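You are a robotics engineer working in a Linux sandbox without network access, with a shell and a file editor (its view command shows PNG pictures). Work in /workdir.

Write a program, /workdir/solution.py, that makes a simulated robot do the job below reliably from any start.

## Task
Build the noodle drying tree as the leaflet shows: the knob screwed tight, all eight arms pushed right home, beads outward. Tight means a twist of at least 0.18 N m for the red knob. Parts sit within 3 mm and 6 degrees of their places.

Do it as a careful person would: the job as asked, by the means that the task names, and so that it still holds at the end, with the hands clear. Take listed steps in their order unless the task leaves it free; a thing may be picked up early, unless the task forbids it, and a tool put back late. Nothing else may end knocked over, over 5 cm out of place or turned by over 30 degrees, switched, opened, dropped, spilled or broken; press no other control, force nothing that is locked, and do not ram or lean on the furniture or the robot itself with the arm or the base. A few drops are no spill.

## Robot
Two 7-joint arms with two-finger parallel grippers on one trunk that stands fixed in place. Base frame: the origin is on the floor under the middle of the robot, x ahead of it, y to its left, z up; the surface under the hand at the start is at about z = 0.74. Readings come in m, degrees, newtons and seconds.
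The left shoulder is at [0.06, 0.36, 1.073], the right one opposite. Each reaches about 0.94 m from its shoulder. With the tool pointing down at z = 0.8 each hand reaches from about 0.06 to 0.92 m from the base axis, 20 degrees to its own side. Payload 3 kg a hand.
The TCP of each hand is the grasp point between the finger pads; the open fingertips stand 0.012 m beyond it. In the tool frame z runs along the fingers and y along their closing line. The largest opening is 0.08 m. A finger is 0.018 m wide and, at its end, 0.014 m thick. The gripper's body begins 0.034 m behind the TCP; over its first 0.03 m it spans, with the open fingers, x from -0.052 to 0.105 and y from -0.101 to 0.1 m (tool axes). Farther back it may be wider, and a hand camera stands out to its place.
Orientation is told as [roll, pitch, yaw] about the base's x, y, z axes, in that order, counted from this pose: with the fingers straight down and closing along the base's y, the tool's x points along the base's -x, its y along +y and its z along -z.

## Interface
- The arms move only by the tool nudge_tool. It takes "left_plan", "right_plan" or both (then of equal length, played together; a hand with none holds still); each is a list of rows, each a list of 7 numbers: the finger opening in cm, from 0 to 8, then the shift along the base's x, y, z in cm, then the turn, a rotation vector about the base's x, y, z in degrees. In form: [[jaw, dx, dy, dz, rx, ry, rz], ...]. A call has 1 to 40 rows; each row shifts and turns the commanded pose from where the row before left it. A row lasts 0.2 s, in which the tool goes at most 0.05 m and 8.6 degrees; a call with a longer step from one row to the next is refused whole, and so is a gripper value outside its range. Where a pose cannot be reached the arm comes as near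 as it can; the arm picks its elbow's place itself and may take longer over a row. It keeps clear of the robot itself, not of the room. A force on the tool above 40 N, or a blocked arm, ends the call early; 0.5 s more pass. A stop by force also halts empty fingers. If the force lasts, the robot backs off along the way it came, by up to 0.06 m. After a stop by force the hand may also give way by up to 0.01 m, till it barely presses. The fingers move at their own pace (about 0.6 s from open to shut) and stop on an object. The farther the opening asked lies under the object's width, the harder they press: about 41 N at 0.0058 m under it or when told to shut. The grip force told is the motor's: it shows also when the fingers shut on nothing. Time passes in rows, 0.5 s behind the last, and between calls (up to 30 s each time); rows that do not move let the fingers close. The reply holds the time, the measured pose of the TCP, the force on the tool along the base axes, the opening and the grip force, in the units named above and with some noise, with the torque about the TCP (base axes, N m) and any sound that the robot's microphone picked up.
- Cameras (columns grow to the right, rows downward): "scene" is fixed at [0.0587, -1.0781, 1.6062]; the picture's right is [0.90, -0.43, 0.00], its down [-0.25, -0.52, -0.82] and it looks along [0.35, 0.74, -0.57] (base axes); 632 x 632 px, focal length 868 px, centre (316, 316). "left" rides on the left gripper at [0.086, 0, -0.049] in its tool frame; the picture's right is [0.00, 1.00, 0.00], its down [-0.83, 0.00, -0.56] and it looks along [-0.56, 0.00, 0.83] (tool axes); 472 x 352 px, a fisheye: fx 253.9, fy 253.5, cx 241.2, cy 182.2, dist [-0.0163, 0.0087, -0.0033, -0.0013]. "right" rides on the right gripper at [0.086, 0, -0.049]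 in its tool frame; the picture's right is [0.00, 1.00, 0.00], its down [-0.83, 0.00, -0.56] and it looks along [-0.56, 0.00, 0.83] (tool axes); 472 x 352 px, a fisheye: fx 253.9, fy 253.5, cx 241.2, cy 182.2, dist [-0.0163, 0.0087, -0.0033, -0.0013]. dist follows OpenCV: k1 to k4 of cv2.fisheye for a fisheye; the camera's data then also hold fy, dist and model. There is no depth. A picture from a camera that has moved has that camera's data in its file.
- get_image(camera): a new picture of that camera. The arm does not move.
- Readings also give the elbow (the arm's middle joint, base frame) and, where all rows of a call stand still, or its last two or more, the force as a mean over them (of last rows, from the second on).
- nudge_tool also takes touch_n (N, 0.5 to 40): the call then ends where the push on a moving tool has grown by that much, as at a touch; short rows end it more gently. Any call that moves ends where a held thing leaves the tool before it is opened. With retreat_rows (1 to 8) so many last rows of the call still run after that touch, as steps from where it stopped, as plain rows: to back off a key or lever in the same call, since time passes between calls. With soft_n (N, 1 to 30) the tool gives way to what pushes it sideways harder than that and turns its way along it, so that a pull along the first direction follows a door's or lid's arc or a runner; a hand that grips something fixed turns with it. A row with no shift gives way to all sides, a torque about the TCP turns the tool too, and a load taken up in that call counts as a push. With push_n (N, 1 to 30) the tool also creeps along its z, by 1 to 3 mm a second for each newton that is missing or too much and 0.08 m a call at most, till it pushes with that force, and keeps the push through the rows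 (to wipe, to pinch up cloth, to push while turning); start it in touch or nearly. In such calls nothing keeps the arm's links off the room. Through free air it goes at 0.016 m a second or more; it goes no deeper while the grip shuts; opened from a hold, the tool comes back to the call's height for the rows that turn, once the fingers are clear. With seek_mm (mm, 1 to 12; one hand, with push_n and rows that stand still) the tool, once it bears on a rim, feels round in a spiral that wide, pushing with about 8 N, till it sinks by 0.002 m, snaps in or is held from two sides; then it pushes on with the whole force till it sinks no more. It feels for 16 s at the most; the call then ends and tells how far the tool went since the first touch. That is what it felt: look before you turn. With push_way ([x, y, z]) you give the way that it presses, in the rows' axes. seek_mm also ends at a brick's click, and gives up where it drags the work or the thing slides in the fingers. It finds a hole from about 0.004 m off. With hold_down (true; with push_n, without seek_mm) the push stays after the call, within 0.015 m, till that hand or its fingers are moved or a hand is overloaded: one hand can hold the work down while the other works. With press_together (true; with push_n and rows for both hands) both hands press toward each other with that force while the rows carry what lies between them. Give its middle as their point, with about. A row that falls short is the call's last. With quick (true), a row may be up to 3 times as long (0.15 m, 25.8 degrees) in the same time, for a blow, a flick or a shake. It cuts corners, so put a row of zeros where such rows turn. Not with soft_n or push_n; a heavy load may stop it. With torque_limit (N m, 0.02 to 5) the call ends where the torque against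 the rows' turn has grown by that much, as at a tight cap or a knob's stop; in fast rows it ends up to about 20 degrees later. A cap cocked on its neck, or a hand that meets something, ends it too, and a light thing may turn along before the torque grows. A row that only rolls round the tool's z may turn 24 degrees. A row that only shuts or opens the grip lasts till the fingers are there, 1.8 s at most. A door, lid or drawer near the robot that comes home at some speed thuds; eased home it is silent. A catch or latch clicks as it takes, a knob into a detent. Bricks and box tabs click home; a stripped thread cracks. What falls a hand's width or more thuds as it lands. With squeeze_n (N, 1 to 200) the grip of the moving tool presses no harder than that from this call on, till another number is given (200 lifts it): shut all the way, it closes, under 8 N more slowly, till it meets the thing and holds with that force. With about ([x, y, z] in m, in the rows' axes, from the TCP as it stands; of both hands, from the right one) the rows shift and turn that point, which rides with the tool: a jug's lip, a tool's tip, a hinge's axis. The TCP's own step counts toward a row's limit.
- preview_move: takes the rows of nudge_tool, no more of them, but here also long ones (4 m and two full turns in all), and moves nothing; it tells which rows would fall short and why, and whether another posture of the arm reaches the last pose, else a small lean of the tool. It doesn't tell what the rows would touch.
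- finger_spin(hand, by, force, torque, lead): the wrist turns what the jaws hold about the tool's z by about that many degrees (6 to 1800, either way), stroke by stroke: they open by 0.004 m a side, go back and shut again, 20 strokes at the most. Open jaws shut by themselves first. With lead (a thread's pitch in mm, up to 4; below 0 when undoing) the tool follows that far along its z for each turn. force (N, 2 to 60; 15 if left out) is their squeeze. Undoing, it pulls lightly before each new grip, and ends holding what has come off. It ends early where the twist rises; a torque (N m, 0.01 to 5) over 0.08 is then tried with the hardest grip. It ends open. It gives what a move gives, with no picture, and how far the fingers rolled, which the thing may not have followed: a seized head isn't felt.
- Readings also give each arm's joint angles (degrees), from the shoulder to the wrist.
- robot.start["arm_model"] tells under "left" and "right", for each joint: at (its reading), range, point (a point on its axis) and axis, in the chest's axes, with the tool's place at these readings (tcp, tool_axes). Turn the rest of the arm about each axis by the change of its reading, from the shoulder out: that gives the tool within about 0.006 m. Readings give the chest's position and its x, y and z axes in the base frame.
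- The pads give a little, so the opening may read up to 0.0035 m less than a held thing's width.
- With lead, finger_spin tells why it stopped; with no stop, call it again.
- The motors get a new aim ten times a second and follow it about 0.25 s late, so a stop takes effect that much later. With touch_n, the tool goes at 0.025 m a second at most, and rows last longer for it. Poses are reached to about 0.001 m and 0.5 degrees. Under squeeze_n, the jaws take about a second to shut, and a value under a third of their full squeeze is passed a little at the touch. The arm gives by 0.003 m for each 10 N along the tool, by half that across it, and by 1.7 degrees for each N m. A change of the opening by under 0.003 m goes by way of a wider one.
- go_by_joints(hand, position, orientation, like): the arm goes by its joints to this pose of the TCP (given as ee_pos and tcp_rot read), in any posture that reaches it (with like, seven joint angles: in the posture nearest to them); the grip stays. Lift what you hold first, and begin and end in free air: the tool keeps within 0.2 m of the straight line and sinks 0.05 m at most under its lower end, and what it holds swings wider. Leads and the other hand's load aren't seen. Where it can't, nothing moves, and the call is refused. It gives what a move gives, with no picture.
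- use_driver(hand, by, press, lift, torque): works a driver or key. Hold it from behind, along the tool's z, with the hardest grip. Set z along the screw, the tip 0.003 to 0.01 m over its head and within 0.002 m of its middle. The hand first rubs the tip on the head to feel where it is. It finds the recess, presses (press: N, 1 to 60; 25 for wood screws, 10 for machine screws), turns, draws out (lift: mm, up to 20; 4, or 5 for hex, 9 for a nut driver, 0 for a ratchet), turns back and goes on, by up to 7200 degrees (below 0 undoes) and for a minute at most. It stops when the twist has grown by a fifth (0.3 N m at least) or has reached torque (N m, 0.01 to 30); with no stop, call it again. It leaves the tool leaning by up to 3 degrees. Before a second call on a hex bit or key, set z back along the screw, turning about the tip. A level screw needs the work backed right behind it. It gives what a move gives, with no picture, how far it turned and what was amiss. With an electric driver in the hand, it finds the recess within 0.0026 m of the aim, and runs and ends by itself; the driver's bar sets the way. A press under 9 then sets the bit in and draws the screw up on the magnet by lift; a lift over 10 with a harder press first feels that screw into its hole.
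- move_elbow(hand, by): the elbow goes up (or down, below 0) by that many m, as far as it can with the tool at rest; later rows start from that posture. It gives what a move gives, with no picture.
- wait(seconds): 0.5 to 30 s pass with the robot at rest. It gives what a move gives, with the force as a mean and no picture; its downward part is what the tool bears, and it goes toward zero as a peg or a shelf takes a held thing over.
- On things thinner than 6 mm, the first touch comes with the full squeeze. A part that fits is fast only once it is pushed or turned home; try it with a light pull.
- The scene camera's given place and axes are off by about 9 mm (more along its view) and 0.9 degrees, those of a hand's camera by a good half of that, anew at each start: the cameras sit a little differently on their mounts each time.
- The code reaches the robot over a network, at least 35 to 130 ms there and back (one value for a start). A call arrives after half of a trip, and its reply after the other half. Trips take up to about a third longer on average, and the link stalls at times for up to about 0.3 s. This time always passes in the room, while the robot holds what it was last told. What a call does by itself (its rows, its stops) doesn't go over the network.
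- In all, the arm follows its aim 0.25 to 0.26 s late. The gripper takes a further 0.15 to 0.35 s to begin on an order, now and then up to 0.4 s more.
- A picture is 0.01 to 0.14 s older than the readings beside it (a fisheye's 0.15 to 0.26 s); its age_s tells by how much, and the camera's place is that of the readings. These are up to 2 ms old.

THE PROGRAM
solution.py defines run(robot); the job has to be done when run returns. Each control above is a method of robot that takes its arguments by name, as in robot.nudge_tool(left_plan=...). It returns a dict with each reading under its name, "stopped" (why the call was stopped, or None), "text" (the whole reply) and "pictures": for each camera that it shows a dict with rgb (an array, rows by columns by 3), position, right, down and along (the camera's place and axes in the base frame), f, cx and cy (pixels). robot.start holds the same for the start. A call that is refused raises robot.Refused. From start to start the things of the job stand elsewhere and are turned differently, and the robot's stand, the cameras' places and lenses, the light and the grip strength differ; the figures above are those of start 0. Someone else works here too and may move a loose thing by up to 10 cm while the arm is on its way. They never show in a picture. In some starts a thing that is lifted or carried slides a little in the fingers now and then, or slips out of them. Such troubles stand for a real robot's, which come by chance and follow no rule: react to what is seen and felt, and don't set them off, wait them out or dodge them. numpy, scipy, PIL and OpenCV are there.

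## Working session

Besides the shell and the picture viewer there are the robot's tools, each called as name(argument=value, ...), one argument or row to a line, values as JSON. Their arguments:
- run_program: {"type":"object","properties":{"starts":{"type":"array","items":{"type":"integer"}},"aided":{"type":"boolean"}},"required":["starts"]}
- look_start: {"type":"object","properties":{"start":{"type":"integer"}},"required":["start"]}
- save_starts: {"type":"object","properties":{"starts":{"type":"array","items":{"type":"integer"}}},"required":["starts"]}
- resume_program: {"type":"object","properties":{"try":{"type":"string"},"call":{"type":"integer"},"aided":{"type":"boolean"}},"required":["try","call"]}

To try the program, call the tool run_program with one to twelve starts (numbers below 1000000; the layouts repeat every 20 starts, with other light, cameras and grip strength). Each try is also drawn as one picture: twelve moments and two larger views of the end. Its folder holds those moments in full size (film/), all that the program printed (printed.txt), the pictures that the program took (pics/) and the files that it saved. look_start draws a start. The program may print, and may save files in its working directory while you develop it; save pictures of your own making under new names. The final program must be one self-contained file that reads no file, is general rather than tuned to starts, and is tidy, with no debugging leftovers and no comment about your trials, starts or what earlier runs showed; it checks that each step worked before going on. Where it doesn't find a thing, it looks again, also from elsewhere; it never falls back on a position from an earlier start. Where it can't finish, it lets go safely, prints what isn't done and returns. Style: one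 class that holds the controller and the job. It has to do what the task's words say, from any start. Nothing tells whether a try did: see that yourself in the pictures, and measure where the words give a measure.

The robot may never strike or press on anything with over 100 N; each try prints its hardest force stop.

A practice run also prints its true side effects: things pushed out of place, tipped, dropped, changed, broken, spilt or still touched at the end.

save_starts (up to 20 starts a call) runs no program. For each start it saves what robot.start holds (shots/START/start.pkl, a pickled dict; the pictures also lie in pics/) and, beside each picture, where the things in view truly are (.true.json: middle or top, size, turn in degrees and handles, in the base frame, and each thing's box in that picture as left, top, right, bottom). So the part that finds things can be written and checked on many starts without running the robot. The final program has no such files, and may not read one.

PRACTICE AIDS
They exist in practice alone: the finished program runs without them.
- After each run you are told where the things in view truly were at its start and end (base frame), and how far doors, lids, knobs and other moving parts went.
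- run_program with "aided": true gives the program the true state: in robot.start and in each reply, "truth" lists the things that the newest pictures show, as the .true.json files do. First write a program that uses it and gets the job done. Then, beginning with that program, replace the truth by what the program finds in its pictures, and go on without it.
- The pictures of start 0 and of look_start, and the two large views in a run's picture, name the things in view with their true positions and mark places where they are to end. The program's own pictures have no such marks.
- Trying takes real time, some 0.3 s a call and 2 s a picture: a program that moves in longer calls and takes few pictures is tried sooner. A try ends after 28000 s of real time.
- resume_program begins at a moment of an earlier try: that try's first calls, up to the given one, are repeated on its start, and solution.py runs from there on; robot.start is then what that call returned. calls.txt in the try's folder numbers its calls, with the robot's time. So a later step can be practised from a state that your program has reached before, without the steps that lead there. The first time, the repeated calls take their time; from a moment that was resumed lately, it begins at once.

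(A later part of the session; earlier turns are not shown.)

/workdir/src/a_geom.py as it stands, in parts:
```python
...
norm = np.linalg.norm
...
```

```bash
cd /workdir && sed -n 291,550p src/d_job.py
```

```text
                cost = pick + self.worst_effort(hand, tools, [0 * UP, rise * UP], OPENING[kind], balls)
                cost += norm(rotvec(tools @ inv(pose @ grips)), axis=1) / 120 + 2 * self.tried[kind, hand, quarter]
                options.append((cost.min(), hand, quarter, grips[cost.argmin()], seat))
        cost, hand, quarter, grip, seat = min(options, key=lambda option: option[0])
        self.tried[kind, hand, quarter] += 1
        return hand, grip, seat

    def carry_on(self, kind):
        """Fetches the post, the hub or the knob and lowers it onto its seat; returns the hand that holds it."""
        hand, grip, seat = self.choose_grip(kind, self.locate(kind)[0])
        self.fetch(hand, kind, 0, grip)
        self.line_up(hand, seat, (0.03, 0))
        short = functools.partial(self.shortfall, hand, seat)
        if kind == "post":
            self.push_in(hand, seat, 0.015, 7, lambda: short() < 0.015 and self.feel_socket(hand))
        elif kind == "hub":
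            self.push_in(hand, seat, 0.008, 7, lambda: short() < 0.005)
        else:
            own_weight = self.weigh(hand)
            self.push_in(hand, seat, 0.002, 3, lambda: short() < 0.012 and self.feel_thread(hand, own_weight))
        self.fitted.append(kind)
        return hand

    # ------------------------------------------------------------ the steps of the leaflet

    def fit_upright(self, kind):
        hand = self.carry_on(kind)
        self.release(hand, kind, -self.aim[hand][:3, 2])
        self.review()
        if kind not in self.fitted:
            raise RuntimeError(f"the {kind} did not stay in place")

    def reach_for_knob(self):
        """Puts open fingers round the knob on the post, straight from above; returns the hand."""
        tools = np.array([self.post @ SEATS["knob"] @ top_grip(KNOB_GRIP + THREAD_TRAVEL / 2, yaw, 0)
                          for yaw in range(0, 360, 15)])
        costs = {hand: self.worst_effort(hand, tools, [0 * UP, 0.06 * UP], OPENING["knob"], self.obstacles())
                 for hand in HANDS}
        hand = min(HANDS, key=lambda hand: costs[hand].mean())
        tool = tools[costs[hand].argmin()]
        self.opening[hand] = OPENING["knob"]
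        self.travel(hand, move(0.05 * UP) @ tool)
        self.settle(hand, move(0.05 * UP) @ tool)
        if self.shift(hand, -0.05 * UP, 0.005, touch_n=5):
            self.shift(hand, 0.05 * UP)
            raise RuntimeError("the fingers do not get round the knob")
        return hand

    def tip_knob(self, pose):
        """Picks up a knob that stands on its head, to put it back on its side, from where it can be stood up."""
        body, balls = move(apply(pose, KNOB_GRIP * UP)), self.obstacles(without=["knob"])
        picks, puts = (np.array([body @ top_grip(0, yaw, lean) for yaw in range(0, 360, 15)]) for lean in (50, -20))
        costs = np.array([self.effort(hand, picks, OPENING["knob"], balls)[0] for hand in HANDS])
        side, number = np.unravel_index(costs.argmin(), costs.shape)
        self.fetch(HANDS[side], "knob", 0, inv(pose) @ picks[number])
        self.load[HANDS[side]].home = puts[number] @ inv(picks[number]) @ pose

    def fit_knob(self):
        hand = None
        if "knob" not in self.fitted:
            if self.locate("knob")[0][2, 2] < -0.85:
                return self.tip_knob(self.loose["knob"][0])
            hand = self.carry_on("knob")
            self.load[hand] = None
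            if self.aim[hand][2, 2] > -0.998:
                self.release(hand, "knob", UP)
                hand = None
        hand = hand or self.reach_for_knob()
        self.tight = self.screw_down(hand)
        self.release(hand, "knob", UP)
        self.review()
        if not self.tight:
            raise RuntimeError("the knob is not tight on its seat")

    def screw_down(self, hand):
        """Spins the knob down, then turns it slowly with a firm grip; tells whether the twist rose to TIGHT."""
        centre = self.aim[hand][:2, 3]
        for _ in range(5):
            reply = self.note(self.robot.finger_spin(hand=hand, by=720, force=20, torque=0.8 * TIGHT, lead=1.0))
            tool = self.aim[hand] = self.tool(hand)
            self.opening[hand] = self.state[hand + "_grip_width"]
            if self.opening[hand] < HELD_WIDTH["knob"] - 0.005:
                break
            self.line(hand, move(*centre, tool[2, 3]) @ yawed(twist_between(DOWN, tool)) @ DOWN)
            if reply["stopped"]:
                self.set_opening(hand, 0)
                start = self.aim[hand]
                stopped = self.play(hand, [start @ yawed(0.6 * row) for row in range(1, 41)], torque_limit=TIGHT)
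                if "torque" in (stopped or ""):
                    return True
        return False

    def arm_costs(self, hand, poses, rolls, way):
        """Costs by pose, grip and roll of holding an arm there: alone, and added by an arm in each hole."""
        grips = np.array([[yawed(roll) @ grip for roll in rolls] for _, grip in GRIPS["arm"]])
        seated, drawn = ((np.array(poses) @ move(0, 0, out))[:, None, None] @ grips for out in (0, way))
        tools = np.array([seated, move(0.07 * UP) @ drawn] + [drawn, seated @ move(-0.05 * UP)] * (way > 0))
        shape, tools = tools.shape[:4], tools.reshape(-1, 4, 4)
        alone, links = self.effort(hand, tools, OPENING["arm"], self.obstacles(holes=(), without=["arm"]))
        beside = [self.crowding(tools, links, OPENING["arm"], bulk("arm", self.hub() @ hole_pose(k))) for k in range(8)]
        return alone.reshape(shape).max(0) + abs(rolls) / 40, np.reshape(beside, (8, *shape)).max(1)

    def arm_dislikes(self, holes):
        """Dislike by hand, hole and grip; it grows with each try."""
        return np.array([[[dislike + 2 * self.tried[hand, hole, number]
                           for number, (dislike, _) in enumerate(GRIPS["arm"])] for hole in holes] for hand in HANDS])

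    def plan_arm(self, rods):
        """Plans all arms that are left, the first four side by side, and returns how to fit the next one."""
        empty = [hole for hole in range(8) if hole not in self.filled]
        seats = [self.hub() @ hole_pose(hole) for hole in empty]
        picks = [self.arm_costs(hand, rods, ARM_ROLLS[:3], 0) for hand in HANDS]
        puts = [self.arm_costs(hand, seats, ARM_ROLLS, ENTRY["arm"] + STANDOFF) for hand in HANDS]
        dislikes = self.arm_dislikes(empty)

        def given(tables, filled):
            return np.array([alone + beside[list(filled)].sum(0) for alone, beside in tables])

        @functools.cache
        def totals(filled):
            """Costs by hole, rod, hand and grip."""
            pick, put = given(picks, filled).min(-1), given(puts, filled).min(-1) + dislikes
            return put.transpose(1, 0, 2)[:, None] + pick.transpose(1, 0, 2)

        halves = [{(first + k) % 8 for k in range(4)} for first in range(8)]
        halves = [half for half in halves if half >= self.filled or half <= self.filled] or [self.filled]
        plans = []
        for half in halves:
            early, late = (itertools.permutations(hole for hole in empty if (hole in half) == inside)
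                           for inside in (True, False))
            for order in {(first + last)[:len(rods)] for first, last in itertools.product(early, late)}:
                costs = np.array([totals(frozenset(self.filled.union(order[:step])))[empty.index(hole)].min((1, 2))
                                  for step, hole in enumerate(order)])
                steps, chosen = linear_sum_assignment(costs)
                plans.append((costs[steps, chosen].sum(), order[0], chosen[0]))
        _, hole, rod = min(plans)
        costs = totals(frozenset(self.filled))[empty.index(hole), rod]
        side, number = np.unravel_index(costs.argmin(), costs.shape)
        self.tried[HANDS[side], hole, number] += 1
        pick_roll = ARM_ROLLS[given(picks, self.filled)[side, rod, number].argmin()]
        put_roll = ARM_ROLLS[given(puts, self.filled)[side, empty.index(hole), number].argmin()]
        return SimpleNamespace(hand=HANDS[side], hole=hole, rod=rod, roll=pick_roll - put_roll, cost=costs.min(),
                               grip=yawed(put_roll) @ GRIPS["arm"][number][1])

    def press_home(self, hand, hole, in_view):
        """Presses an arm that is in its hole right home and lets go. The tree leans away under the push, so the
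        depth is checked by sight, and the hand lets the tree come nearly back before it opens."""
        self.filled.add(hole)
        self.load[hand].home = None
        at_rest, seat = self.post, SEATS["hub"] @ hole_pose(hole)
        for force in (4, 4.5) if in_view else (4,):
            if in_view:
                if not self.see_fitted("hub", [self.picture(hand)]) or self.shortfall(hand, seat) < NEARLY_HOME:
                    break
                aimed = nudged([0, 0, 1000 * self.shortfall(hand, seat), 0, -0.5, 0])
                self.line(hand, self.post @ seat @ aimed @ inv(self.load[hand].pose))
            self.ease_in(hand, seat, force)
        self.post = at_rest
        self.shift(hand, max(0, -0.002 - self.shortfall(hand, seat)) * (self.post @ seat)[:3, 2], 0.0008, soft_n=1)
        self.release(hand, "arm", -self.aim[hand][:3, 2])
        self.doubtful = len(self.filled) == 8 or not in_view
        if not self.doubtful:
            views = [self.picture(hand)]
            self.doubtful = not self.see_fitted("hub", views) or self.see_arm(hole, views) is None

    def fit_arm(self):
        plan = self.plan_arm(self.locate("arm", 8 - len(self.filled)))
        seat = SEATS["hub"] @ hole_pose(plan.hole)
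        self.fetch(plan.hand, "arm", plan.rod, plan.grip, plan.roll)
        self.line_up(plan.hand, seat, (0.075, 0.04))
        self.push_in(plan.hand, seat, 0.02, 3, lambda: self.ease_in(plan.hand, seat, 3.5) < 0.004)
        self.press_home(plan.hand, plan.hole, self.faces_seat(plan.hand))

    def reach_for_arm(self, hole, pose):
        """Brings open fingers before an arm that is in its hole; returns the hand, its grip and the way back."""
        tables = [self.arm_costs(hand, [pose], ARM_ROLLS, STANDOFF) for hand in HANDS]
        costs = np.array([alone[0] + beside[list(self.filled - {hole}), 0].sum(0) for alone, beside in tables])
        costs += self.arm_dislikes([hole])[:, 0, :, None]
        side, number, roll = np.unravel_index(costs.argmin(), costs.shape)
        hand, grip = HANDS[side], yawed(ARM_ROLLS[roll]) @ GRIPS["arm"][number][1]
        self.tried[hand, hole, number] += 1
        back = -(pose @ grip)[:3, 2]
        self.opening[hand] = OPENING["arm"]
        self.travel(hand, move(0.05 * back) @ pose @ grip)
        return hand, grip, back

    def press_again(self):
        """Takes hold of an arm that stands proud in its hole and presses it home."""
        hole, pose = self.proud.popitem()
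        hand, grip, back = self.reach_for_arm(hole, pose)
        self.grasp(hand, "arm", pose, grip, back)
        self.tried["press", hole] += 1
        self.press_home(hand, hole, False)

    def straighten(self):
        """Sets an arm that lies askew straight, by all but shutting the fingers round the place where it belongs."""
        hole = self.askew.pop()
        self.tried["straighten", hole] += 1
        pose = self.hub() @ hole_pose(hole) @ drooping(DROOP) @ move(0, 0, -ENTRY["arm"])
        hand, grip, back = self.reach_for_arm(hole, pose)
        if self.settle(hand, pose @ grip):
            self.set_opening(hand, 0.0106)
        self.release(hand, "arm", back)
        self.doubtful = not self.askew

    # ------------------------------------------------------------ the whole job

    def left_to_do(self):
        items = [f"the {kind} is not on" for kind in SEATS if kind not in self.fitted]
        items += ["the knob is not tight"] * (not self.tight)
        items += [f"{8 - len(self.filled)} of the arms are not in"] * (len(self.filled) < 8)
        items += [f"{len(self.proud)} of the arms are not right home"] * bool(self.proud)
        items += [f"{len(self.askew)} of the arms lie askew"] * bool(self.askew)
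        return items + ["the tree is not checked"] * self.doubtful

    def next_step(self):
        holding = [hand for hand in HANDS if self.load[hand]]
        if holding:
            self.put_back(holding[0])
        elif not self.calibrated:
            self.take_stock()
        elif self.doubtful:
            self.review()
        elif len(self.fitted) < 2:
            self.fit_upright("hub" if self.fitted else "post")
        elif not self.tight:
            self.fit_knob()
        elif self.proud:
            self.press_again()
        elif len(self.filled) < 8:
            self.fit_arm()
        else:
            self.straighten()

    def attempt(self, step, *arguments):
        try:
            step(*arguments)
        except (RuntimeError, self.robot.Refused) as setback:
            print(f"Setback: {setback}")
            self.doubtful = True

    def set_down(self, hand):
        """The last resort with a load: straight down till it bears, and let go."""
        self.shift(hand, (self.table - self.aim[hand][2, 3]) * UP, 0.004, touch_n=3)
        self.release(hand, self.load[hand].kind, UP)

    def build(self):
        """Works step by step; after any setback it puts down what it holds and looks how far the tree really is."""
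        farthest, fruitless = 0, 0
        while self.left_to_do() and fruitless < PATIENCE:
            self.attempt(self.next_step)
            progress = len(self.fitted) + self.tight + len(self.filled)
            farthest, fruitless = max(farthest, progress), 0 if progress > farthest else fruitless + 1
        undone = self.left_to_do()
        for hand in HANDS:
            for way in (self.put_back, self.set_down):
                if self.load[hand]:
                    self.attempt(way, hand)
            self.attempt(self.park, hand)
        print("Not done: " + "; ".join(undone) if undone else "The drying tree is built.")
```

run_program(
  starts=[110,111,112,113,114,115,116,117,118,119],
)

```text
start 110: the program ran to its end; ended at 1164 s after 578 calls; force stops 0; side effects: none; picture: runs/061_start110/film.png
truly, at the start (base frame, m): marble foot middle [0.755, -0.096, 0.767], turned -84.0 degrees; square post middle [0.817, 0.129, 0.752], turned 100.0 degrees; green hub middle [0.847, -0.302, 0.759], turned 76.0 degrees; drying arm middle [0.657, 0.311, 0.763], turned -91.0 degrees; drying arm middle [0.656, 0.271, 0.763], turned -91.0 degrees; drying arm middle [0.656, 0.233, 0.763], turned -91.0 degrees; drying arm middle [0.655, 0.195, 0.763], turned -91.0 degrees; drying arm middle [0.683, -0.298, 0.763], turned -81.0 degrees; drying arm middle [0.689, -0.338, 0.763], turned -81.0 degrees; drying arm middle [0.695, -0.375, 0.763], turned -81.0 degrees; drying arm middle [0.701, -0.411, 0.763], turned -81.0 degrees; red knob middle [0.682, -0.497, 0.757], turned -74.0 degrees; notched rest middle [0.662, 0.253, 0.751], turned -91.0 degrees; notched rest middle [0.698, -0.355, 0.751], turned -81.0 degrees
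truly, at the end (base frame, m): marble foot middle [0.755, -0.096, 0.767], turned -84.0 degrees; square post middle [0.755, -0.096, 0.88], turned 6.0 degrees; green hub middle [0.754, -0.096, 0.969], turned 96.0 degrees; drying arm middle [0.806, -0.032, 0.961], turned -37.0 degrees; drying arm middle [0.671, -0.106, 0.961], turned 96.0 degrees; drying arm middle [0.702, -0.161, 0.961], turned 140.0 degrees; drying arm middle [0.837, -0.088, 0.961], turned -88.0 degrees; drying arm middle [0.764, -0.179, 0.961], turned -173.0 degrees; drying arm middle [0.819, -0.148, 0.961], turned -132.0 degrees; drying arm middle [0.745, -0.014, 0.961], turned 7.0 degrees; drying arm middle [0.689, -0.044, 0.961], turned 52.0 degrees; red knob middle [0.755, -0.096, 1.005], turned -88.0 degrees
The drying tree is built.

start 111: the program ran to its end; ended at 1064 s after 563 calls; force stops 0; side effects: none; picture: runs/061_start111/film.png
truly, at the start (base frame, m): marble foot middle [0.582, -0.014, 0.767], turned 51.0 degrees; square post middle [0.688, 0.29, 0.752], turned 99.0 degrees; green hub middle [0.673, -0.22, 0.759], turned -96.0 degrees; drying arm middle [0.474, 0.315, 0.763], turned -51.0 degrees; drying arm middle [0.499, 0.285, 0.763], turned -51.0 degrees; drying arm middle [0.523, 0.255, 0.763], turned -51.0 degrees; drying arm middle [0.548, 0.226, 0.763], turned -51.0 degrees; drying arm middle [0.462, -0.265, 0.763], turned -71.0 degrees; drying arm middle [0.475, -0.303, 0.763], turned -71.0 degrees; drying arm middle [0.487, -0.339, 0.763], turned -71.0 degrees; drying arm middle [0.499, -0.373, 0.763], turned -71.0 degrees; red knob middle [0.8, -0.42, 0.757], turned -67.0 degrees; notched rest middle [0.515, 0.274, 0.751], turned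 -51.0 degrees; notched rest middle [0.486, -0.318, 0.751], turned -71.0 degrees; leaflet middle [0.895, -0.093, 0.873], turned -86.0 degrees
truly, at the end (base frame, m): marble foot middle [0.582, -0.014, 0.767], turned 51.0 degrees; square post middle [0.582, -0.014, 0.88], turned -128.0 degrees; green hub middle [0.582, -0.014, 0.969], turned -128.0 degrees; drying arm middle [0.665, -0.005, 0.961], turned -82.0 degrees; drying arm middle [0.499, -0.024, 0.961], turned 96.0 degrees; drying arm middle [0.53, -0.079, 0.961], turned 141.0 degrees; drying arm middle [0.633, 0.052, 0.961], turned -38.0 degrees; drying arm middle [0.516, 0.037, 0.961], turned 52.0 degrees; drying arm middle [0.647, -0.066, 0.961], turned -130.0 degrees; drying arm middle [0.592, -0.097, 0.961], turned -174.0 degrees; drying arm middle [0.572, 0.069, 0.961], turned 7.0 degrees; red knob middle [0.582, -0.014, 1.005], turned -126.0 degrees
The drying tree is built.

start 112: the program ran to its end; ended at 1099 s after 550 calls; force stops 0; side effects: none; picture: runs/061_start112/film.png
truly, at the start (base frame, m): marble foot middle [0.412, -0.074, 0.767], turned -130.0 degrees; square post middle [0.601, 0.083, 0.752], turned 102.0 degrees; green hub middle [0.647, -0.17, 0.759], turned -48.0 degrees; drying arm middle [0.404, 0.221, 0.763], turned -60.0 degrees; drying arm middle [0.424, 0.186, 0.763], turned -60.0 degrees; drying arm middle [0.443, 0.153, 0.763], turned -60.0 degrees; drying arm middle [0.462, 0.12, 0.763], turned -60.0 degrees; drying arm middle [0.353, -0.259, 0.763], turned -55.0 degrees; drying arm middle [0.375, -0.291, 0.763], turned -55.0 degrees; drying arm middle [0.397, -0.323, 0.763], turned -55.0 degrees; drying arm middle [0.418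, -0.352, 0.763], turned -55.0 degrees; red knob middle [0.524, -0.525, 0.757], turned -143.0 degrees; notched rest middle [0.438, 0.173, 0.751], turned -60.0 degrees; notched rest middle [0.391, -0.303, 0.751], turned -55.0 degrees; leaflet middle [0.863, -0.091, 0.873], turned -91.0 degrees
truly, at the end (base frame, m): marble foot middle [0.412, -0.074, 0.767], turned -130.0 degrees; square post middle [0.412, -0.074, 0.88], turned -130.0 degrees; green hub middle [0.412, -0.074, 0.969], turned -40.0 degrees; drying arm middle [0.419, -0.157, 0.961], turned -174.0 degrees; drying arm middle [0.475, -0.128, 0.961], turned -130.0 degrees; drying arm middle [0.466, -0.011, 0.961], turned -40.0 degrees; drying arm middle [0.329, -0.081, 0.961], turned 94.0 degrees; drying arm middle [0.495, -0.067, 0.961], turned -84.0 degrees; drying arm middle [0.349, -0.02, 0.961], turned 49.0 degrees; drying arm middle [0.358, -0.137, 0.961], turned 139.0 degrees; drying arm middle [0.404, 0.009, 0.961], turned 6.0 degrees; red knob middle [0.412, -0.074, 1.005], turned 154.0 degrees; notched rest middle [0.389, -0.3, 0.751], turned -55.0 degrees
The drying tree is built.

start 113: the program ran to its end; ended at 1018 s after 521 calls; force stops 0; side effects: none; picture: runs/061_start113/film.png
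truly, at the start (base frame, m): marble foot middle [0.595, -0.109, 0.767], turned 45.0 degrees; square post middle [0.642, 0.132, 0.752], turned 127.0 degrees; green hub middle [0.487, -0.491, 0.759], turned -102.0 degrees; drying arm middle [0.382, 0.296, 0.763], turned -81.0 degrees; drying arm middle [0.388, 0.257, 0.763], turned -81.0 degrees; drying arm middle [0.393, 0.219, 0.763], turned -81.0 degrees; drying arm middle [0.399, 0.182, 0.763], turned -81.0 degrees; drying arm middle [0.489, -0.272, 0.763], turned -90.0 degrees; drying arm middle [0.489, -0.312, 0.763], turned -90.0 degrees; drying arm middle [0.489, -0.35, 0.763], turned -90.0 degrees; drying arm middle [0.489, -0.386, 0.763], turned -90.0 degrees; red knob middle [0.76, -0.444, 0.757], turned 178.0 degrees; notched rest middle [0.396, 0.24, 0.751], turned -81.0 degrees; notched rest middle [0.495, -0.33, 0.751], turned -90.0 degrees
truly, at the end (base frame, m): marble foot middle [0.595, -0.109, 0.767], turned 45.0 degrees; square post middle [0.596, -0.109, 0.88], turned -134.0 degrees; green hub middle [0.596, -0.109, 0.969], turned -134.0 degrees; drying arm middle [0.679, -0.108, 0.961], turned -90.0 degrees; drying arm middle [0.512, -0.11, 0.961], turned 90.0 degrees; drying arm middle [0.537, -0.168, 0.961], turned 135.0 degrees; drying arm middle [0.654, -0.05, 0.961], turned -45.0 degrees; drying arm middle [0.594, -0.026, 0.961], turned 1.0 degrees; drying arm middle [0.536, -0.05, 0.961], turned 44.0 degrees; drying arm middle [0.596, -0.192, 0.961], turned 179.0 degrees; drying arm middle [0.655, -0.167, 0.961], turned -134.0 degrees; red knob middle [0.596, -0.109, 1.005], turned 115.0 degrees
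The drying tree is built.

start 114: the program ran to its end; ended at 1052 s after 514 calls; force stops 0; side effects: none; picture: runs/061_start114/film.png
truly, at the start (base frame, m): marble foot middle [0.444, 0.059, 0.767], turned -96.0 degrees; square post middle [0.679, 0.176, 0.752], turned 118.0 degrees; green hub middle [0.591, -0.185, 0.759], turned 72.0 degrees; drying arm middle [0.478, 0.33, 0.763], turned -71.0 degrees; drying arm middle [0.491, 0.293, 0.763], turned -71.0 degrees; drying arm middle [0.503, 0.257, 0.763], turned -71.0 degrees; drying arm middle [0.515, 0.221, 0.763], turned -71.0 degrees; drying arm middle [0.409, -0.1, 0.763], turned -69.0 degrees; drying arm middle [0.424, -0.137, 0.763], turned -69.0 degrees; drying arm middle [0.437, -0.173, 0.763], turned -69.0 degrees; drying arm middle [0.45, -0.207, 0.763], turned -69.0 degrees; red knob middle [0.515, -0.363, 0.757], turned -35.0 degrees; notched rest middle [0.502, 0.277, 0.751], turned -71.0 degrees; leaflet middle [0.91, -0.057, 0.873], turned -97.0 degrees; notched rest middle [0.436, -0.152, 0.751], turned -69.0 degrees
truly, at the end (base frame, m): marble foot middle [0.444, 0.059, 0.767], turned -96.0 degrees; square post middle [0.444, 0.06, 0.88], turned -96.0 degrees; green hub middle [0.444, 0.06, 0.969], turned 84.0 degrees; drying arm middle [0.527, 0.052, 0.961], turned -95.0 degrees; drying arm middle [0.453, 0.142, 0.961], turned -6.0 degrees; drying arm middle [0.496, -0.005, 0.961], turned -142.0 degrees; drying arm middle [0.508, 0.113, 0.961], turned -51.0 degrees; drying arm middle [0.391, 0.124, 0.961], turned 41.0 degrees; drying arm middle [0.361, 0.068, 0.961], turned 84.0 degrees; drying arm middle [0.38, 0.007, 0.961], turned 129.0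 degrees; drying arm middle [0.435, -0.023, 0.961], turned 175.0 degrees; red knob middle [0.444, 0.06, 1.005], turned -60.0 degrees
The drying tree is built.

start 115: the program ran to its end; ended at 949 s after 488 calls; force stops 0; side effects: none; picture: runs/061_start115/film.png
truly, at the start (base frame, m): marble foot middle [0.534, 0.018, 0.767], turned -153.0 degrees; square post middle [0.727, 0.267, 0.752], turned 81.0 degrees; green hub middle [0.659, -0.234, 0.759], turned 63.0 degrees; drying arm middle [0.428, 0.304, 0.763], turned -66.0 degrees; drying arm middle [0.444, 0.267, 0.763], turned -66.0 degrees; drying arm middle [0.46, 0.233, 0.763], turned -66.0 degrees; drying arm middle [0.475, 0.198, 0.763], turned -66.0 degrees; drying arm middle [0.462, -0.294, 0.763], turned -101.0 degrees; drying arm middle [0.454, -0.333, 0.763], turned -101.0 degrees; drying arm middle [0.447, -0.37, 0.763], turned -101.0 degrees; drying arm middle [0.441, -0.406, 0.763], turned -101.0 degrees; red knob middle [0.679, -0.38, 0.757], turned 170.0 degrees; notched rest middle [0.457, 0.253, 0.751], turned -66.0 degrees; notched rest middle [0.457, -0.352, 0.751], turned -101.0 degrees; leaflet middle [0.918, -0.153, 0.873], turned -101.0 degrees
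truly, at the end (base frame, m): marble foot middle [0.534, 0.018, 0.767], turned -153.0 degrees; square post middle [0.534, 0.018, 0.88], turned -153.0 degrees; green hub middle [0.534, 0.018, 0.969], turned 28.0 degrees; drying arm middle [0.56, 0.097, 0.961], turned -19.0 degrees; drying arm middle [0.608, 0.056, 0.961], turned -64.0 degrees; drying arm middle [0.459, -0.02, 0.961], turned 116.0 degrees; drying arm middle [0.508, -0.061, 0.961], turned 161.0 degrees; drying arm middle [0.571, -0.056, 0.961], turned -153.0 degrees; drying arm middle [0.495, 0.092, 0.961], turned 27.0 degrees; drying arm middle [0.613, -0.007, 0.961], turned -108.0 degrees; drying arm middle [0.454, 0.044, 0.961], turned 72.0 degrees; red knob middle [0.534, 0.018, 1.005], turned -178.0 degrees; notched rest middle [0.457, -0.352, 0.751], turned -101.0 degrees
The drying tree is built.

start 116: the program ran to its end; ended at 997 s after 531 calls; force stops 0; side effects: none; picture: runs/061_start116/film.png
truly, at the start (base frame, m): marble foot middle [0.446, 0.014, 0.767], turned -114.0 degrees; square post middle [0.659, 0.204, 0.752], turned 103.0 degrees; green hub middle [0.598, -0.262, 0.759], turned -104.0 degrees; drying arm middle [0.53, 0.323, 0.763], turned -112.0 degrees; drying arm middle [0.514, 0.286, 0.763], turned -112.0 degrees; drying arm middle [0.5, 0.251, 0.763], turned -112.0 degrees; drying arm middle [0.486, 0.216, 0.763], turned -112.0 degrees; drying arm middle [0.459, -0.26, 0.763], turned -105.0 degrees; drying arm middle [0.449, -0.298, 0.763], turned -105.0 degrees; drying arm middle [0.439, -0.335, 0.763], turned -105.0 degrees; drying arm middle [0.43, -0.37, 0.763], turned -105.0 degrees; red knob middle [0.589, -0.353, 0.757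], turned 72.0 degrees; notched rest middle [0.513, 0.267, 0.751], turned -112.0 degrees; notched rest middle [0.45, -0.317, 0.751], turned -105.0 degrees; leaflet middle [0.869, -0.075, 0.873], turned -97.0 degrees
truly, at the end (base frame, m): marble foot middle [0.446, 0.014, 0.767], turned -114.0 degrees; square post middle [0.446, 0.014, 0.88], turned 156.0 degrees; green hub middle [0.446, 0.014, 0.969], turned -114.0 degrees; drying arm middle [0.521, -0.022, 0.961], turned -115.0 degrees; drying arm middle [0.411, -0.062, 0.961], turned 155.0 degrees; drying arm middle [0.369, -0.016, 0.961], turned 110.0 degrees; drying arm middle [0.481, 0.089, 0.961], turned -25.0 degrees; drying arm middle [0.476, -0.064, 0.961], turned -159.0 degrees; drying arm middle [0.524, 0.043, 0.961], turned -70.0 degrees; drying arm middle [0.37, 0.048, 0.961], turned 66.0 degrees; drying arm middle [0.418, 0.092, 0.961], turned 21.0 degrees; red knob middle [0.446, 0.014, 1.005], turned 30.0 degrees; notched rest middle [0.45, -0.319, 0.751], turned -105.0 degrees
Setback: the post no longer lies where it was
The drying tree is built.

start 117: the program ran to its end; ended at 1004 s after 522 calls; force stops 0; side effects: none; picture: runs/061_start117/film.png
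truly, at the start (base frame, m): marble foot middle [0.48, -0.082, 0.767], turned -107.0 degrees; square post middle [0.591, 0.237, 0.752], turned 108.0 degrees; green hub middle [0.78, -0.433, 0.759], turned 4.0 degrees; drying arm middle [0.443, 0.255, 0.763], turned -103.0 degrees; drying arm middle [0.434, 0.216, 0.763], turned -103.0 degrees; drying arm middle [0.425, 0.179, 0.763], turned -103.0 degrees; drying arm middle [0.416, 0.142, 0.763], turned -103.0 degrees; drying arm middle [0.463, -0.268, 0.763], turned -117.0 degrees; drying arm middle [0.445, -0.303, 0.763], turned -117.0 degrees; drying arm middle [0.427, -0.337, 0.763], turned -117.0 degrees; drying arm middle [0.411, -0.369, 0.763], turned -117.0 degrees; red knob middle [0.547, -0.479, 0.757], turned 95.0 degrees; notched rest middle [0.442, -0.322, 0.751], turned -117.0 degrees; notched rest middle [0.436, 0.197, 0.751], turned -103.0 degrees; leaflet middle [0.801, -0.001, 0.873], turned -78.0 degrees
truly, at the end (base frame, m): marble foot middle [0.48, -0.082, 0.767], turned -107.0 degrees; square post middle [0.481, -0.082, 0.88], turned -107.0 degrees; green hub middle [0.48, -0.082, 0.969], turned -16.0 degrees; drying arm middle [0.457, -0.162, 0.961], turned 164.0 degrees; drying arm middle [0.407, -0.122, 0.961], turned 119.0 degrees; drying arm middle [0.553, -0.042, 0.961], turned -61.0 degrees; drying arm middle [0.503, -0.002, 0.961], turned -17.0 degrees; drying arm middle [0.44, -0.009, 0.961], turned 29.0 degrees; drying arm middle [0.56, -0.105, 0.961], turned -107.0 degrees; drying arm middle [0.4, -0.058, 0.961], turned 73.0 degrees; drying arm middle [0.52, -0.155, 0.961], turned -152.0 degrees; red knob middle [0.481, -0.082, 1.005], turned 57.0 degrees; notched rest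 middle [0.441, -0.323, 0.751], turned -117.0 degrees
The drying tree is built.

start 118: the program ran to its end; ended at 1111 s after 583 calls; force stops 0; side effects: none; picture: runs/061_start118/film.png
truly, at the start (base frame, m): marble foot middle [0.448, -0.058, 0.767], turned -92.0 degrees; square post middle [0.557, 0.224, 0.752], turned 79.0 degrees; green hub middle [0.575, -0.262, 0.759], turned -126.0 degrees; drying arm middle [0.336, 0.208, 0.763], turned -72.0 degrees; drying arm middle [0.348, 0.17, 0.763], turned -72.0 degrees; drying arm middle [0.36, 0.134, 0.763], turned -72.0 degrees; drying arm middle [0.372, 0.098, 0.763], turned -72.0 degrees; drying arm middle [0.378, -0.286, 0.763], turned -105.0 degrees; drying arm middle [0.368, -0.325, 0.763], turned -105.0 degrees; drying arm middle [0.358, -0.361, 0.763], turned -105.0 degrees; drying arm middle [0.349, -0.396, 0.763], turned -105.0 degrees; red knob middle [0.641, -0.447, 0.757], turned -118.0 degrees; notched rest middle [0.369, -0.344, 0.751], turned -105.0 degrees; mixing basin middle [0.835, 0.38, 0.783], turned -90.0 degrees; leaflet middle [0.824, -0.087, 0.873], turned -84.0 degrees; notched rest middle [0.359, 0.155, 0.751], turned -72.0 degrees
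truly, at the end (base frame, m): marble foot middle [0.448, -0.058, 0.767], turned -92.0 degrees; square post middle [0.448, -0.058, 0.88], turned -93.0 degrees; green hub middle [0.448, -0.058, 0.969], turned -93.0 degrees; drying arm middle [0.51, -0.002, 0.961], turned -47.0 degrees; drying arm middle [0.504, -0.12, 0.961], turned -139.0 degrees; drying arm middle [0.453, 0.025, 0.961], turned -3.0 degrees; drying arm middle [0.387, -0.114, 0.961], turned 132.0 degrees; drying arm middle [0.365, -0.054, 0.961], turned 88.0 degrees; drying arm middle [0.444, -0.141, 0.961], turned 177.0 degrees; drying arm middle [0.393, 0.004, 0.961], turned 42.0 degrees; drying arm middle [0.531, -0.063, 0.961], turned -93.0 degrees; red knob middle [0.448, -0.058, 1.005], turned -137.0 degrees; notched rest middle [0.369, -0.344, 0.751], turned -105.0 degrees
The drying tree is built.

start 119: the program ran to its end; ended at 1005 s after 517 calls; force stops 0; side effects: none; picture: runs/061_start119/film.png
truly, at the start (base frame, m): marble foot middle [0.514, -0.116, 0.767], turned 149.0 degrees; square post middle [0.585, 0.251, 0.752], turned 86.0 degrees; green hub middle [0.642, -0.32, 0.759], turned -97.0 degrees; drying arm middle [0.46, 0.248, 0.763], turned -124.0 degrees; drying arm middle [0.438, 0.215, 0.763], turned -124.0 degrees; drying arm middle [0.417, 0.184, 0.763], turned -124.0 degrees; drying arm middle [0.395, 0.152, 0.763], turned -124.0 degrees; drying arm middle [0.319, -0.28, 0.763], turned -86.0 degrees; drying arm middle [0.321, -0.32, 0.763], turned -86.0 degrees; drying arm middle [0.324, -0.358, 0.763], turned -86.0 degrees; drying arm middle [0.327, -0.394, 0.763], turned -86.0 degrees; red knob middle [0.717, -0.399, 0.757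], turned -20.0 degrees; notched rest middle [0.433, 0.197, 0.751], turned -124.0 degrees; leaflet middle [0.844, -0.008, 0.873], turned -85.0 degrees; notched rest middle [0.329, -0.337, 0.751], turned -86.0 degrees
truly, at the end (base frame, m): marble foot middle [0.514, -0.116, 0.767], turned 149.0 degrees; square post middle [0.514, -0.116, 0.88], turned -121.0 degrees; green hub middle [0.514, -0.116, 0.969], turned -121.0 degrees; drying arm middle [0.595, -0.096, 0.961], turned -77.0 degrees; drying arm middle [0.442, -0.073, 0.961], turned 59.0 degrees; drying arm middle [0.534, -0.196, 0.961], turned -166.0 degrees; drying arm middle [0.433, -0.135, 0.961], turned 103.0 degrees; drying arm middle [0.472, -0.187, 0.961], turned 150.0 degrees; drying arm middle [0.557, -0.045, 0.961], turned -32.0 degrees; drying arm middle [0.585, -0.159, 0.961], turned -122.0 degrees; drying arm middle [0.494, -0.035, 0.961], turned 15.0 degrees; red knob middle [0.514, -0.116, 1.005], turned -68.0 degrees; notched rest middle [0.329, -0.338, 0.751], turned -86.0 degrees
The drying tree is built.
```

```bash
cd /workdir && ls runs/061_start110 runs/061_start110/film | head -40; grep -n -i "torque\|crack\|strip" runs/061_start110/calls.txt | head -8; cat dev/off.py | head -40
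```

```text
runs/061_start110:
calls.txt
film
film.png
pics
printed.txt
solution.py

runs/061_start110/film:
00_0s.png
01_40s.png
02_63s.png
03_120s.png
04_178s.png
05_231s.png
06_321s.png
07_441s.png
08_677s.png
09_939s.png
10_1043s.png
11_1164s.png
import sys,pickle,time,glob
exec(open('/workdir/src/a_geom.py').read()+open('/workdir/src/b_vision.py').read()+open('/workdir/src/c_class.py').read()+''.join(open(f).read() for f in sorted(glob.glob('/workdir/src/d_*.py'))))
sys.path.insert(0,'/workdir/dev')
from show import sheet
np.set_printoptions(linewidth=200,suppress=True,precision=2)
LAY=pickle.load(open('/workdir/dev/lay.pkl','rb'))
def tool(r,h):
    M=move(r[h+'_ee_pos']); M[:3,:3]=Rotation.from_euler('xyz',r[h+'_tcp_rot'],degrees=True).as_matrix(); return M@DOWN
def mkview(l,mount=CAMERA_MOUNT,gains=np.ones(3,np.float32)):
    p,h,r=l['pic'],l['cam'],l['read']
    lens=SimpleNamespace(focal=np.array([p['f'],p['fy']]),centre=np.array([p['cx'],p['cy']]),dist=np.array(p['dist']))
    rgb=p['rgb'].astype(np.float32); gains=rebalanced(rgb,gains); rgb=rgb*gains
    clear=clear_pixels(lens,rgb.shape[:2],mount,r[h+'_grip_width'])
    return SimpleNamespace(hand=h,tool=tool(r,h),lens=lens,rgb=rgb,gains=gains,tints=tints(rgb),clear=clear,well_clear=cv2.erode(clear,np.ones((19,19))))
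def truth(i):
    D=LAY[i]; out={}
    for k,n in dict(foot='marble foot',hub='green hub',knob='red knob').items(): x=D[n][0]; out[k]=[move(*x['centre'][:2],.74)@yawed(x['yaw'])]
    x=D['square post'][0]; out['post']=[move(x['centre'])@yawed(x['yaw']+180)@LYING@move(0,0,-.1155)]
    out['arm']=[move(x['centre'])@yawed(x['yaw']+90)@LYING@move(0,0,-.069) for x in D['drying arm']]
    return out
def overlay(view,items,g=.75):
    im=(255*(np.clip(view.rgb,0,255)/255)**g*(.6+.4*view.clear[...,None])).astype(np.uint8); im=cv2.resize(im,None,fx=2,fy=2,interpolation=cv2.INTER_CUBIC)
    for shape,pose in items:
        for q in outline(shape,pose,view)[1]: cv2.circle(im,tuple(np.round(((q+.5)*2-.5)*8).astype(int).tolist()),7,(255,255,0),-1,cv2.LINE_AA,3)
    return im

def builder(path):
    b=TreeBuilder.__new__(TreeBuilder); b.__dict__.update(pickle.load(open(path,'rb'))); return b
def vload(run,n,b):
    l=pickle.load(open(f'/workdir/runs/{run}/v{n:03d}.pkl','rb')); v=mkview(l,b.mount[l['cam']],b.balance[l['cam']]); v.raw=l; return v
def P(M): return f"{np.round(M[:3,3]*1000,1)}z{np.round(M[:3,2],3)}x{heading(M[:3,0]):.1f}"
def F(r): return f"sup {r.support:.2f} sh{r.shares} sc {r.scatter:.2f} d{r.values}"
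def crop(im,view,point,half=110):
    q=(project(view.lens,point[None])[0]*2).astype(int); im=np.pad(im,((half,half),(half,half),(0,0))); q=np.clip(q,0,[943,703]); return im[q[1]:q[1]+2*half,q[0]:q[0]+2*half]
```

View /workdir/runs/061_start116/film.png

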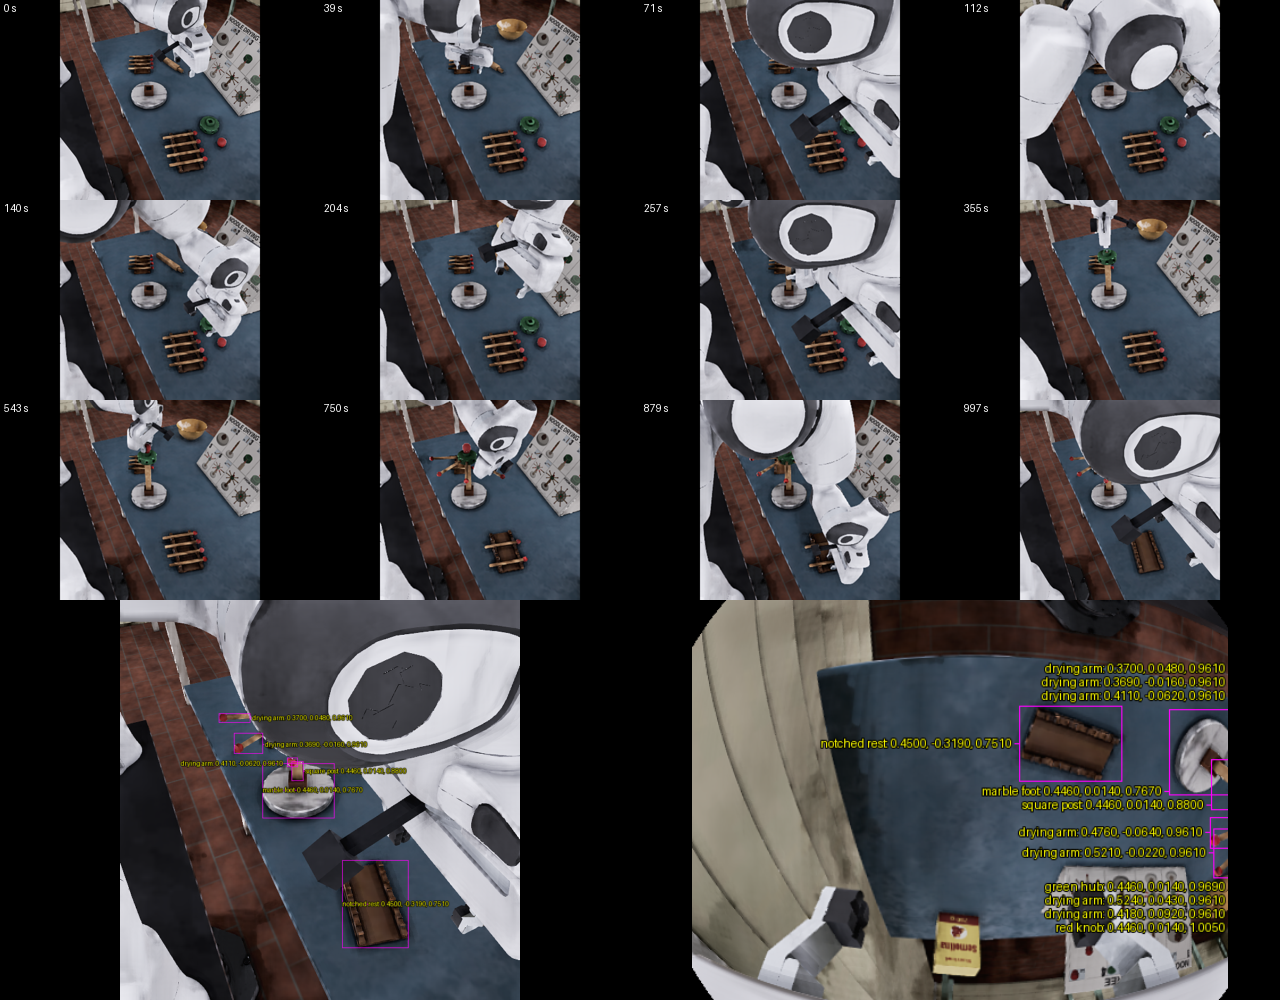

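```bash
cd /workdir && cat > dev/endcheck.py <<'E'
import numpy as np
def check(s,foot,fyaw,hub,knob,arms):
    foot=np.array(foot)/1.; worst=np.zeros(3); holes=set()
    for a in arms:
        d=np.array(a[:2])-foot; ang=np.degrees(np.arctan2(d[1],d[0]))-fyaw
        k=round(ang/45); holes.add(k%8); e=np.radians(ang-45*k); r=np.hypot(*d)
        err=np.array([r*np.cos(e)-83,r*np.sin(e),2.0])
        if np.linalg.norm(err)>np.linalg.norm(worst): worst=err
    print(s,'holes',len(holes),'worst arm (out,aside,down) mm',worst.round(1),'total %.1f'%np.linalg.norm(worst),'hub off',np.hypot(*(np.array(hub)-foot)).round(1),'knob off',np.hypot(*(np.array(knob)-foot)).round(1))
if __name__=='__main__':
    check(110,(755,-96),-84,(754,-96),(755,-96),[(806,-32),(671,-106),(702,-161),(837,-88),(764,-179),(819,-148),(745,-14),(689,-44)])
    check(111,(582,-14),51,(582,-14),(582,-14),[(665,-5),(499,-24),(530,-79),(633,52),(516,37),(647,-66),(592,-97),(572,69)])
    check(112,(412,-74),-130,(412,-74),(412,-74),[(419,-157),(475,-128),(466,-11),(329,-81),(495,-67),(349,-20),(358,-137),(404,9)])
    check(113,(595,-109),45,(596,-109),(596,-109),[(679,-108),(512,-110),(537,-168),(654,-50),(594,-26),(536,-50),(596,-192),(655,-167)])
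    check(114,(444,59),-96,(444,60),(444,60),[(527,52),(453,142),(496,-5),(508,113),(391,124),(361,68),(380,7),(435,-23)])
    check(115,(534,18),-153,(534,18),(534,18),[(560,97),(608,56),(459,-20),(508,-61),(571,-56),(495,92),(613,-7),(454,44)])
    check(116,(446,14),-114,(446,14),(446,14),[(521,-22),(411,-62),(369,-16),(481,89),(476,-64),(524,43),(370,48),(418,92)])
    check(117,(480,-82),-107,(480,-82),(481,-82),[(457,-162),(407,-122),(553,-42),(503,-2),(440,-9),(560,-105),(400,-58),(520,-155)])
    check(118,(448,-58),-92,(448,-58),(448,-58),[(510,-2),(504,-120),(453,25),(387,-114),(365,-54),(444,-141),(393,4),(531,-63)])
    check(119,(514,-116),149,(514,-116),(514,-116),[(595,-96),(442,-73),(534,-196),(433,-135),(472,-187),(557,-45),(585,-159),(494,-35)])
E
python3 dev/endcheck.py
head -3 runs/061_start110/calls.txt; for s in 110 111 112 113 114 115 116 117 118 119; do echo -n "$s: "; grep -c finger_spin runs/061_start$s/calls.txt; done; grep -n -A4 finger_spin runs/061_start110/calls.txt | tail -12 | cut -c1-220
python3 - <<'E'
import glob,cv2,numpy as np
ims=[]
for s in range(110,120):
    f=sorted(glob.glob(f'/workdir/runs/061_start{s}/pics/*.png'))[-3]
    im=cv2.imread(f); cv2.putText(im,str(s),(8,24),0,.8,(0,255,255),2); ims.append(im)
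ims+= [0*ims[0]]*2
cv2.imwrite('/workdir/dev/ends061.png',np.vstack([np.hstack(ims[i:i+4]) for i in (0,4,8)]))
E
```

```text
110 holes 8 worst arm (out,aside,down) mm [1.6 1.2 2. ] total 2.8 hub off 1.0 knob off 0.0
111 holes 8 worst arm (out,aside,down) mm [0.4 1.9 2. ] total 2.8 hub off 0.0 knob off 0.0
112 holes 8 worst arm (out,aside,down) mm [-0.  -0.9  2. ] total 2.2 hub off 0.0 knob off 0.0
113 holes 8 worst arm (out,aside,down) mm [0.4 1.4 2. ] total 2.5 hub off 1.0 knob off 1.0
114 holes 8 worst arm (out,aside,down) mm [0.7 1.7 2. ] total 2.7 hub off 1.0 knob off 1.0
115 holes 8 worst arm (out,aside,down) mm [0.6 1.2 2. ] total 2.4 hub off 0.0 knob off 0.0
116 holes 8 worst arm (out,aside,down) mm [ 0.2 -2.4  2. ] total 3.1 hub off 0.0 knob off 0.0
117 holes 8 worst arm (out,aside,down) mm [0.2 1.4 2. ] total 2.4 hub off 0.0 knob off 1.0
118 holes 8 worst arm (out,aside,down) mm [ 0.1 -2.1  2. ] total 2.9 hub off 0.0 knob off 0.0
119 holes 8 worst arm (out,aside,down) mm [ 0.2 -1.2  2. ] total 2.3 hub off 0.0 knob off 0.0
1 0.1 s preview_move
2 2.7 s nudge_tool
3 2.8 s preview_move
110: 4
111: 4
112: 4
113: 4
114: 4
115: 4
116: 4
117: 4
118: 4
119: 4
243:243 440.6 s finger_spin
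244-244 441.6 s nudge_tool
245:245 492.2 s finger_spin
246-246 493.4 s nudge_tool
247:247 544.0 s finger_spin
248-248 545.0 s nudge_tool
249:249 565.9 s finger_spin
250-250 566.9 s nudge_tool
251-251 568.6 s nudge_tool
252-252 570.7 s nudge_tool
253-253 572.5 s nudge_tool
```

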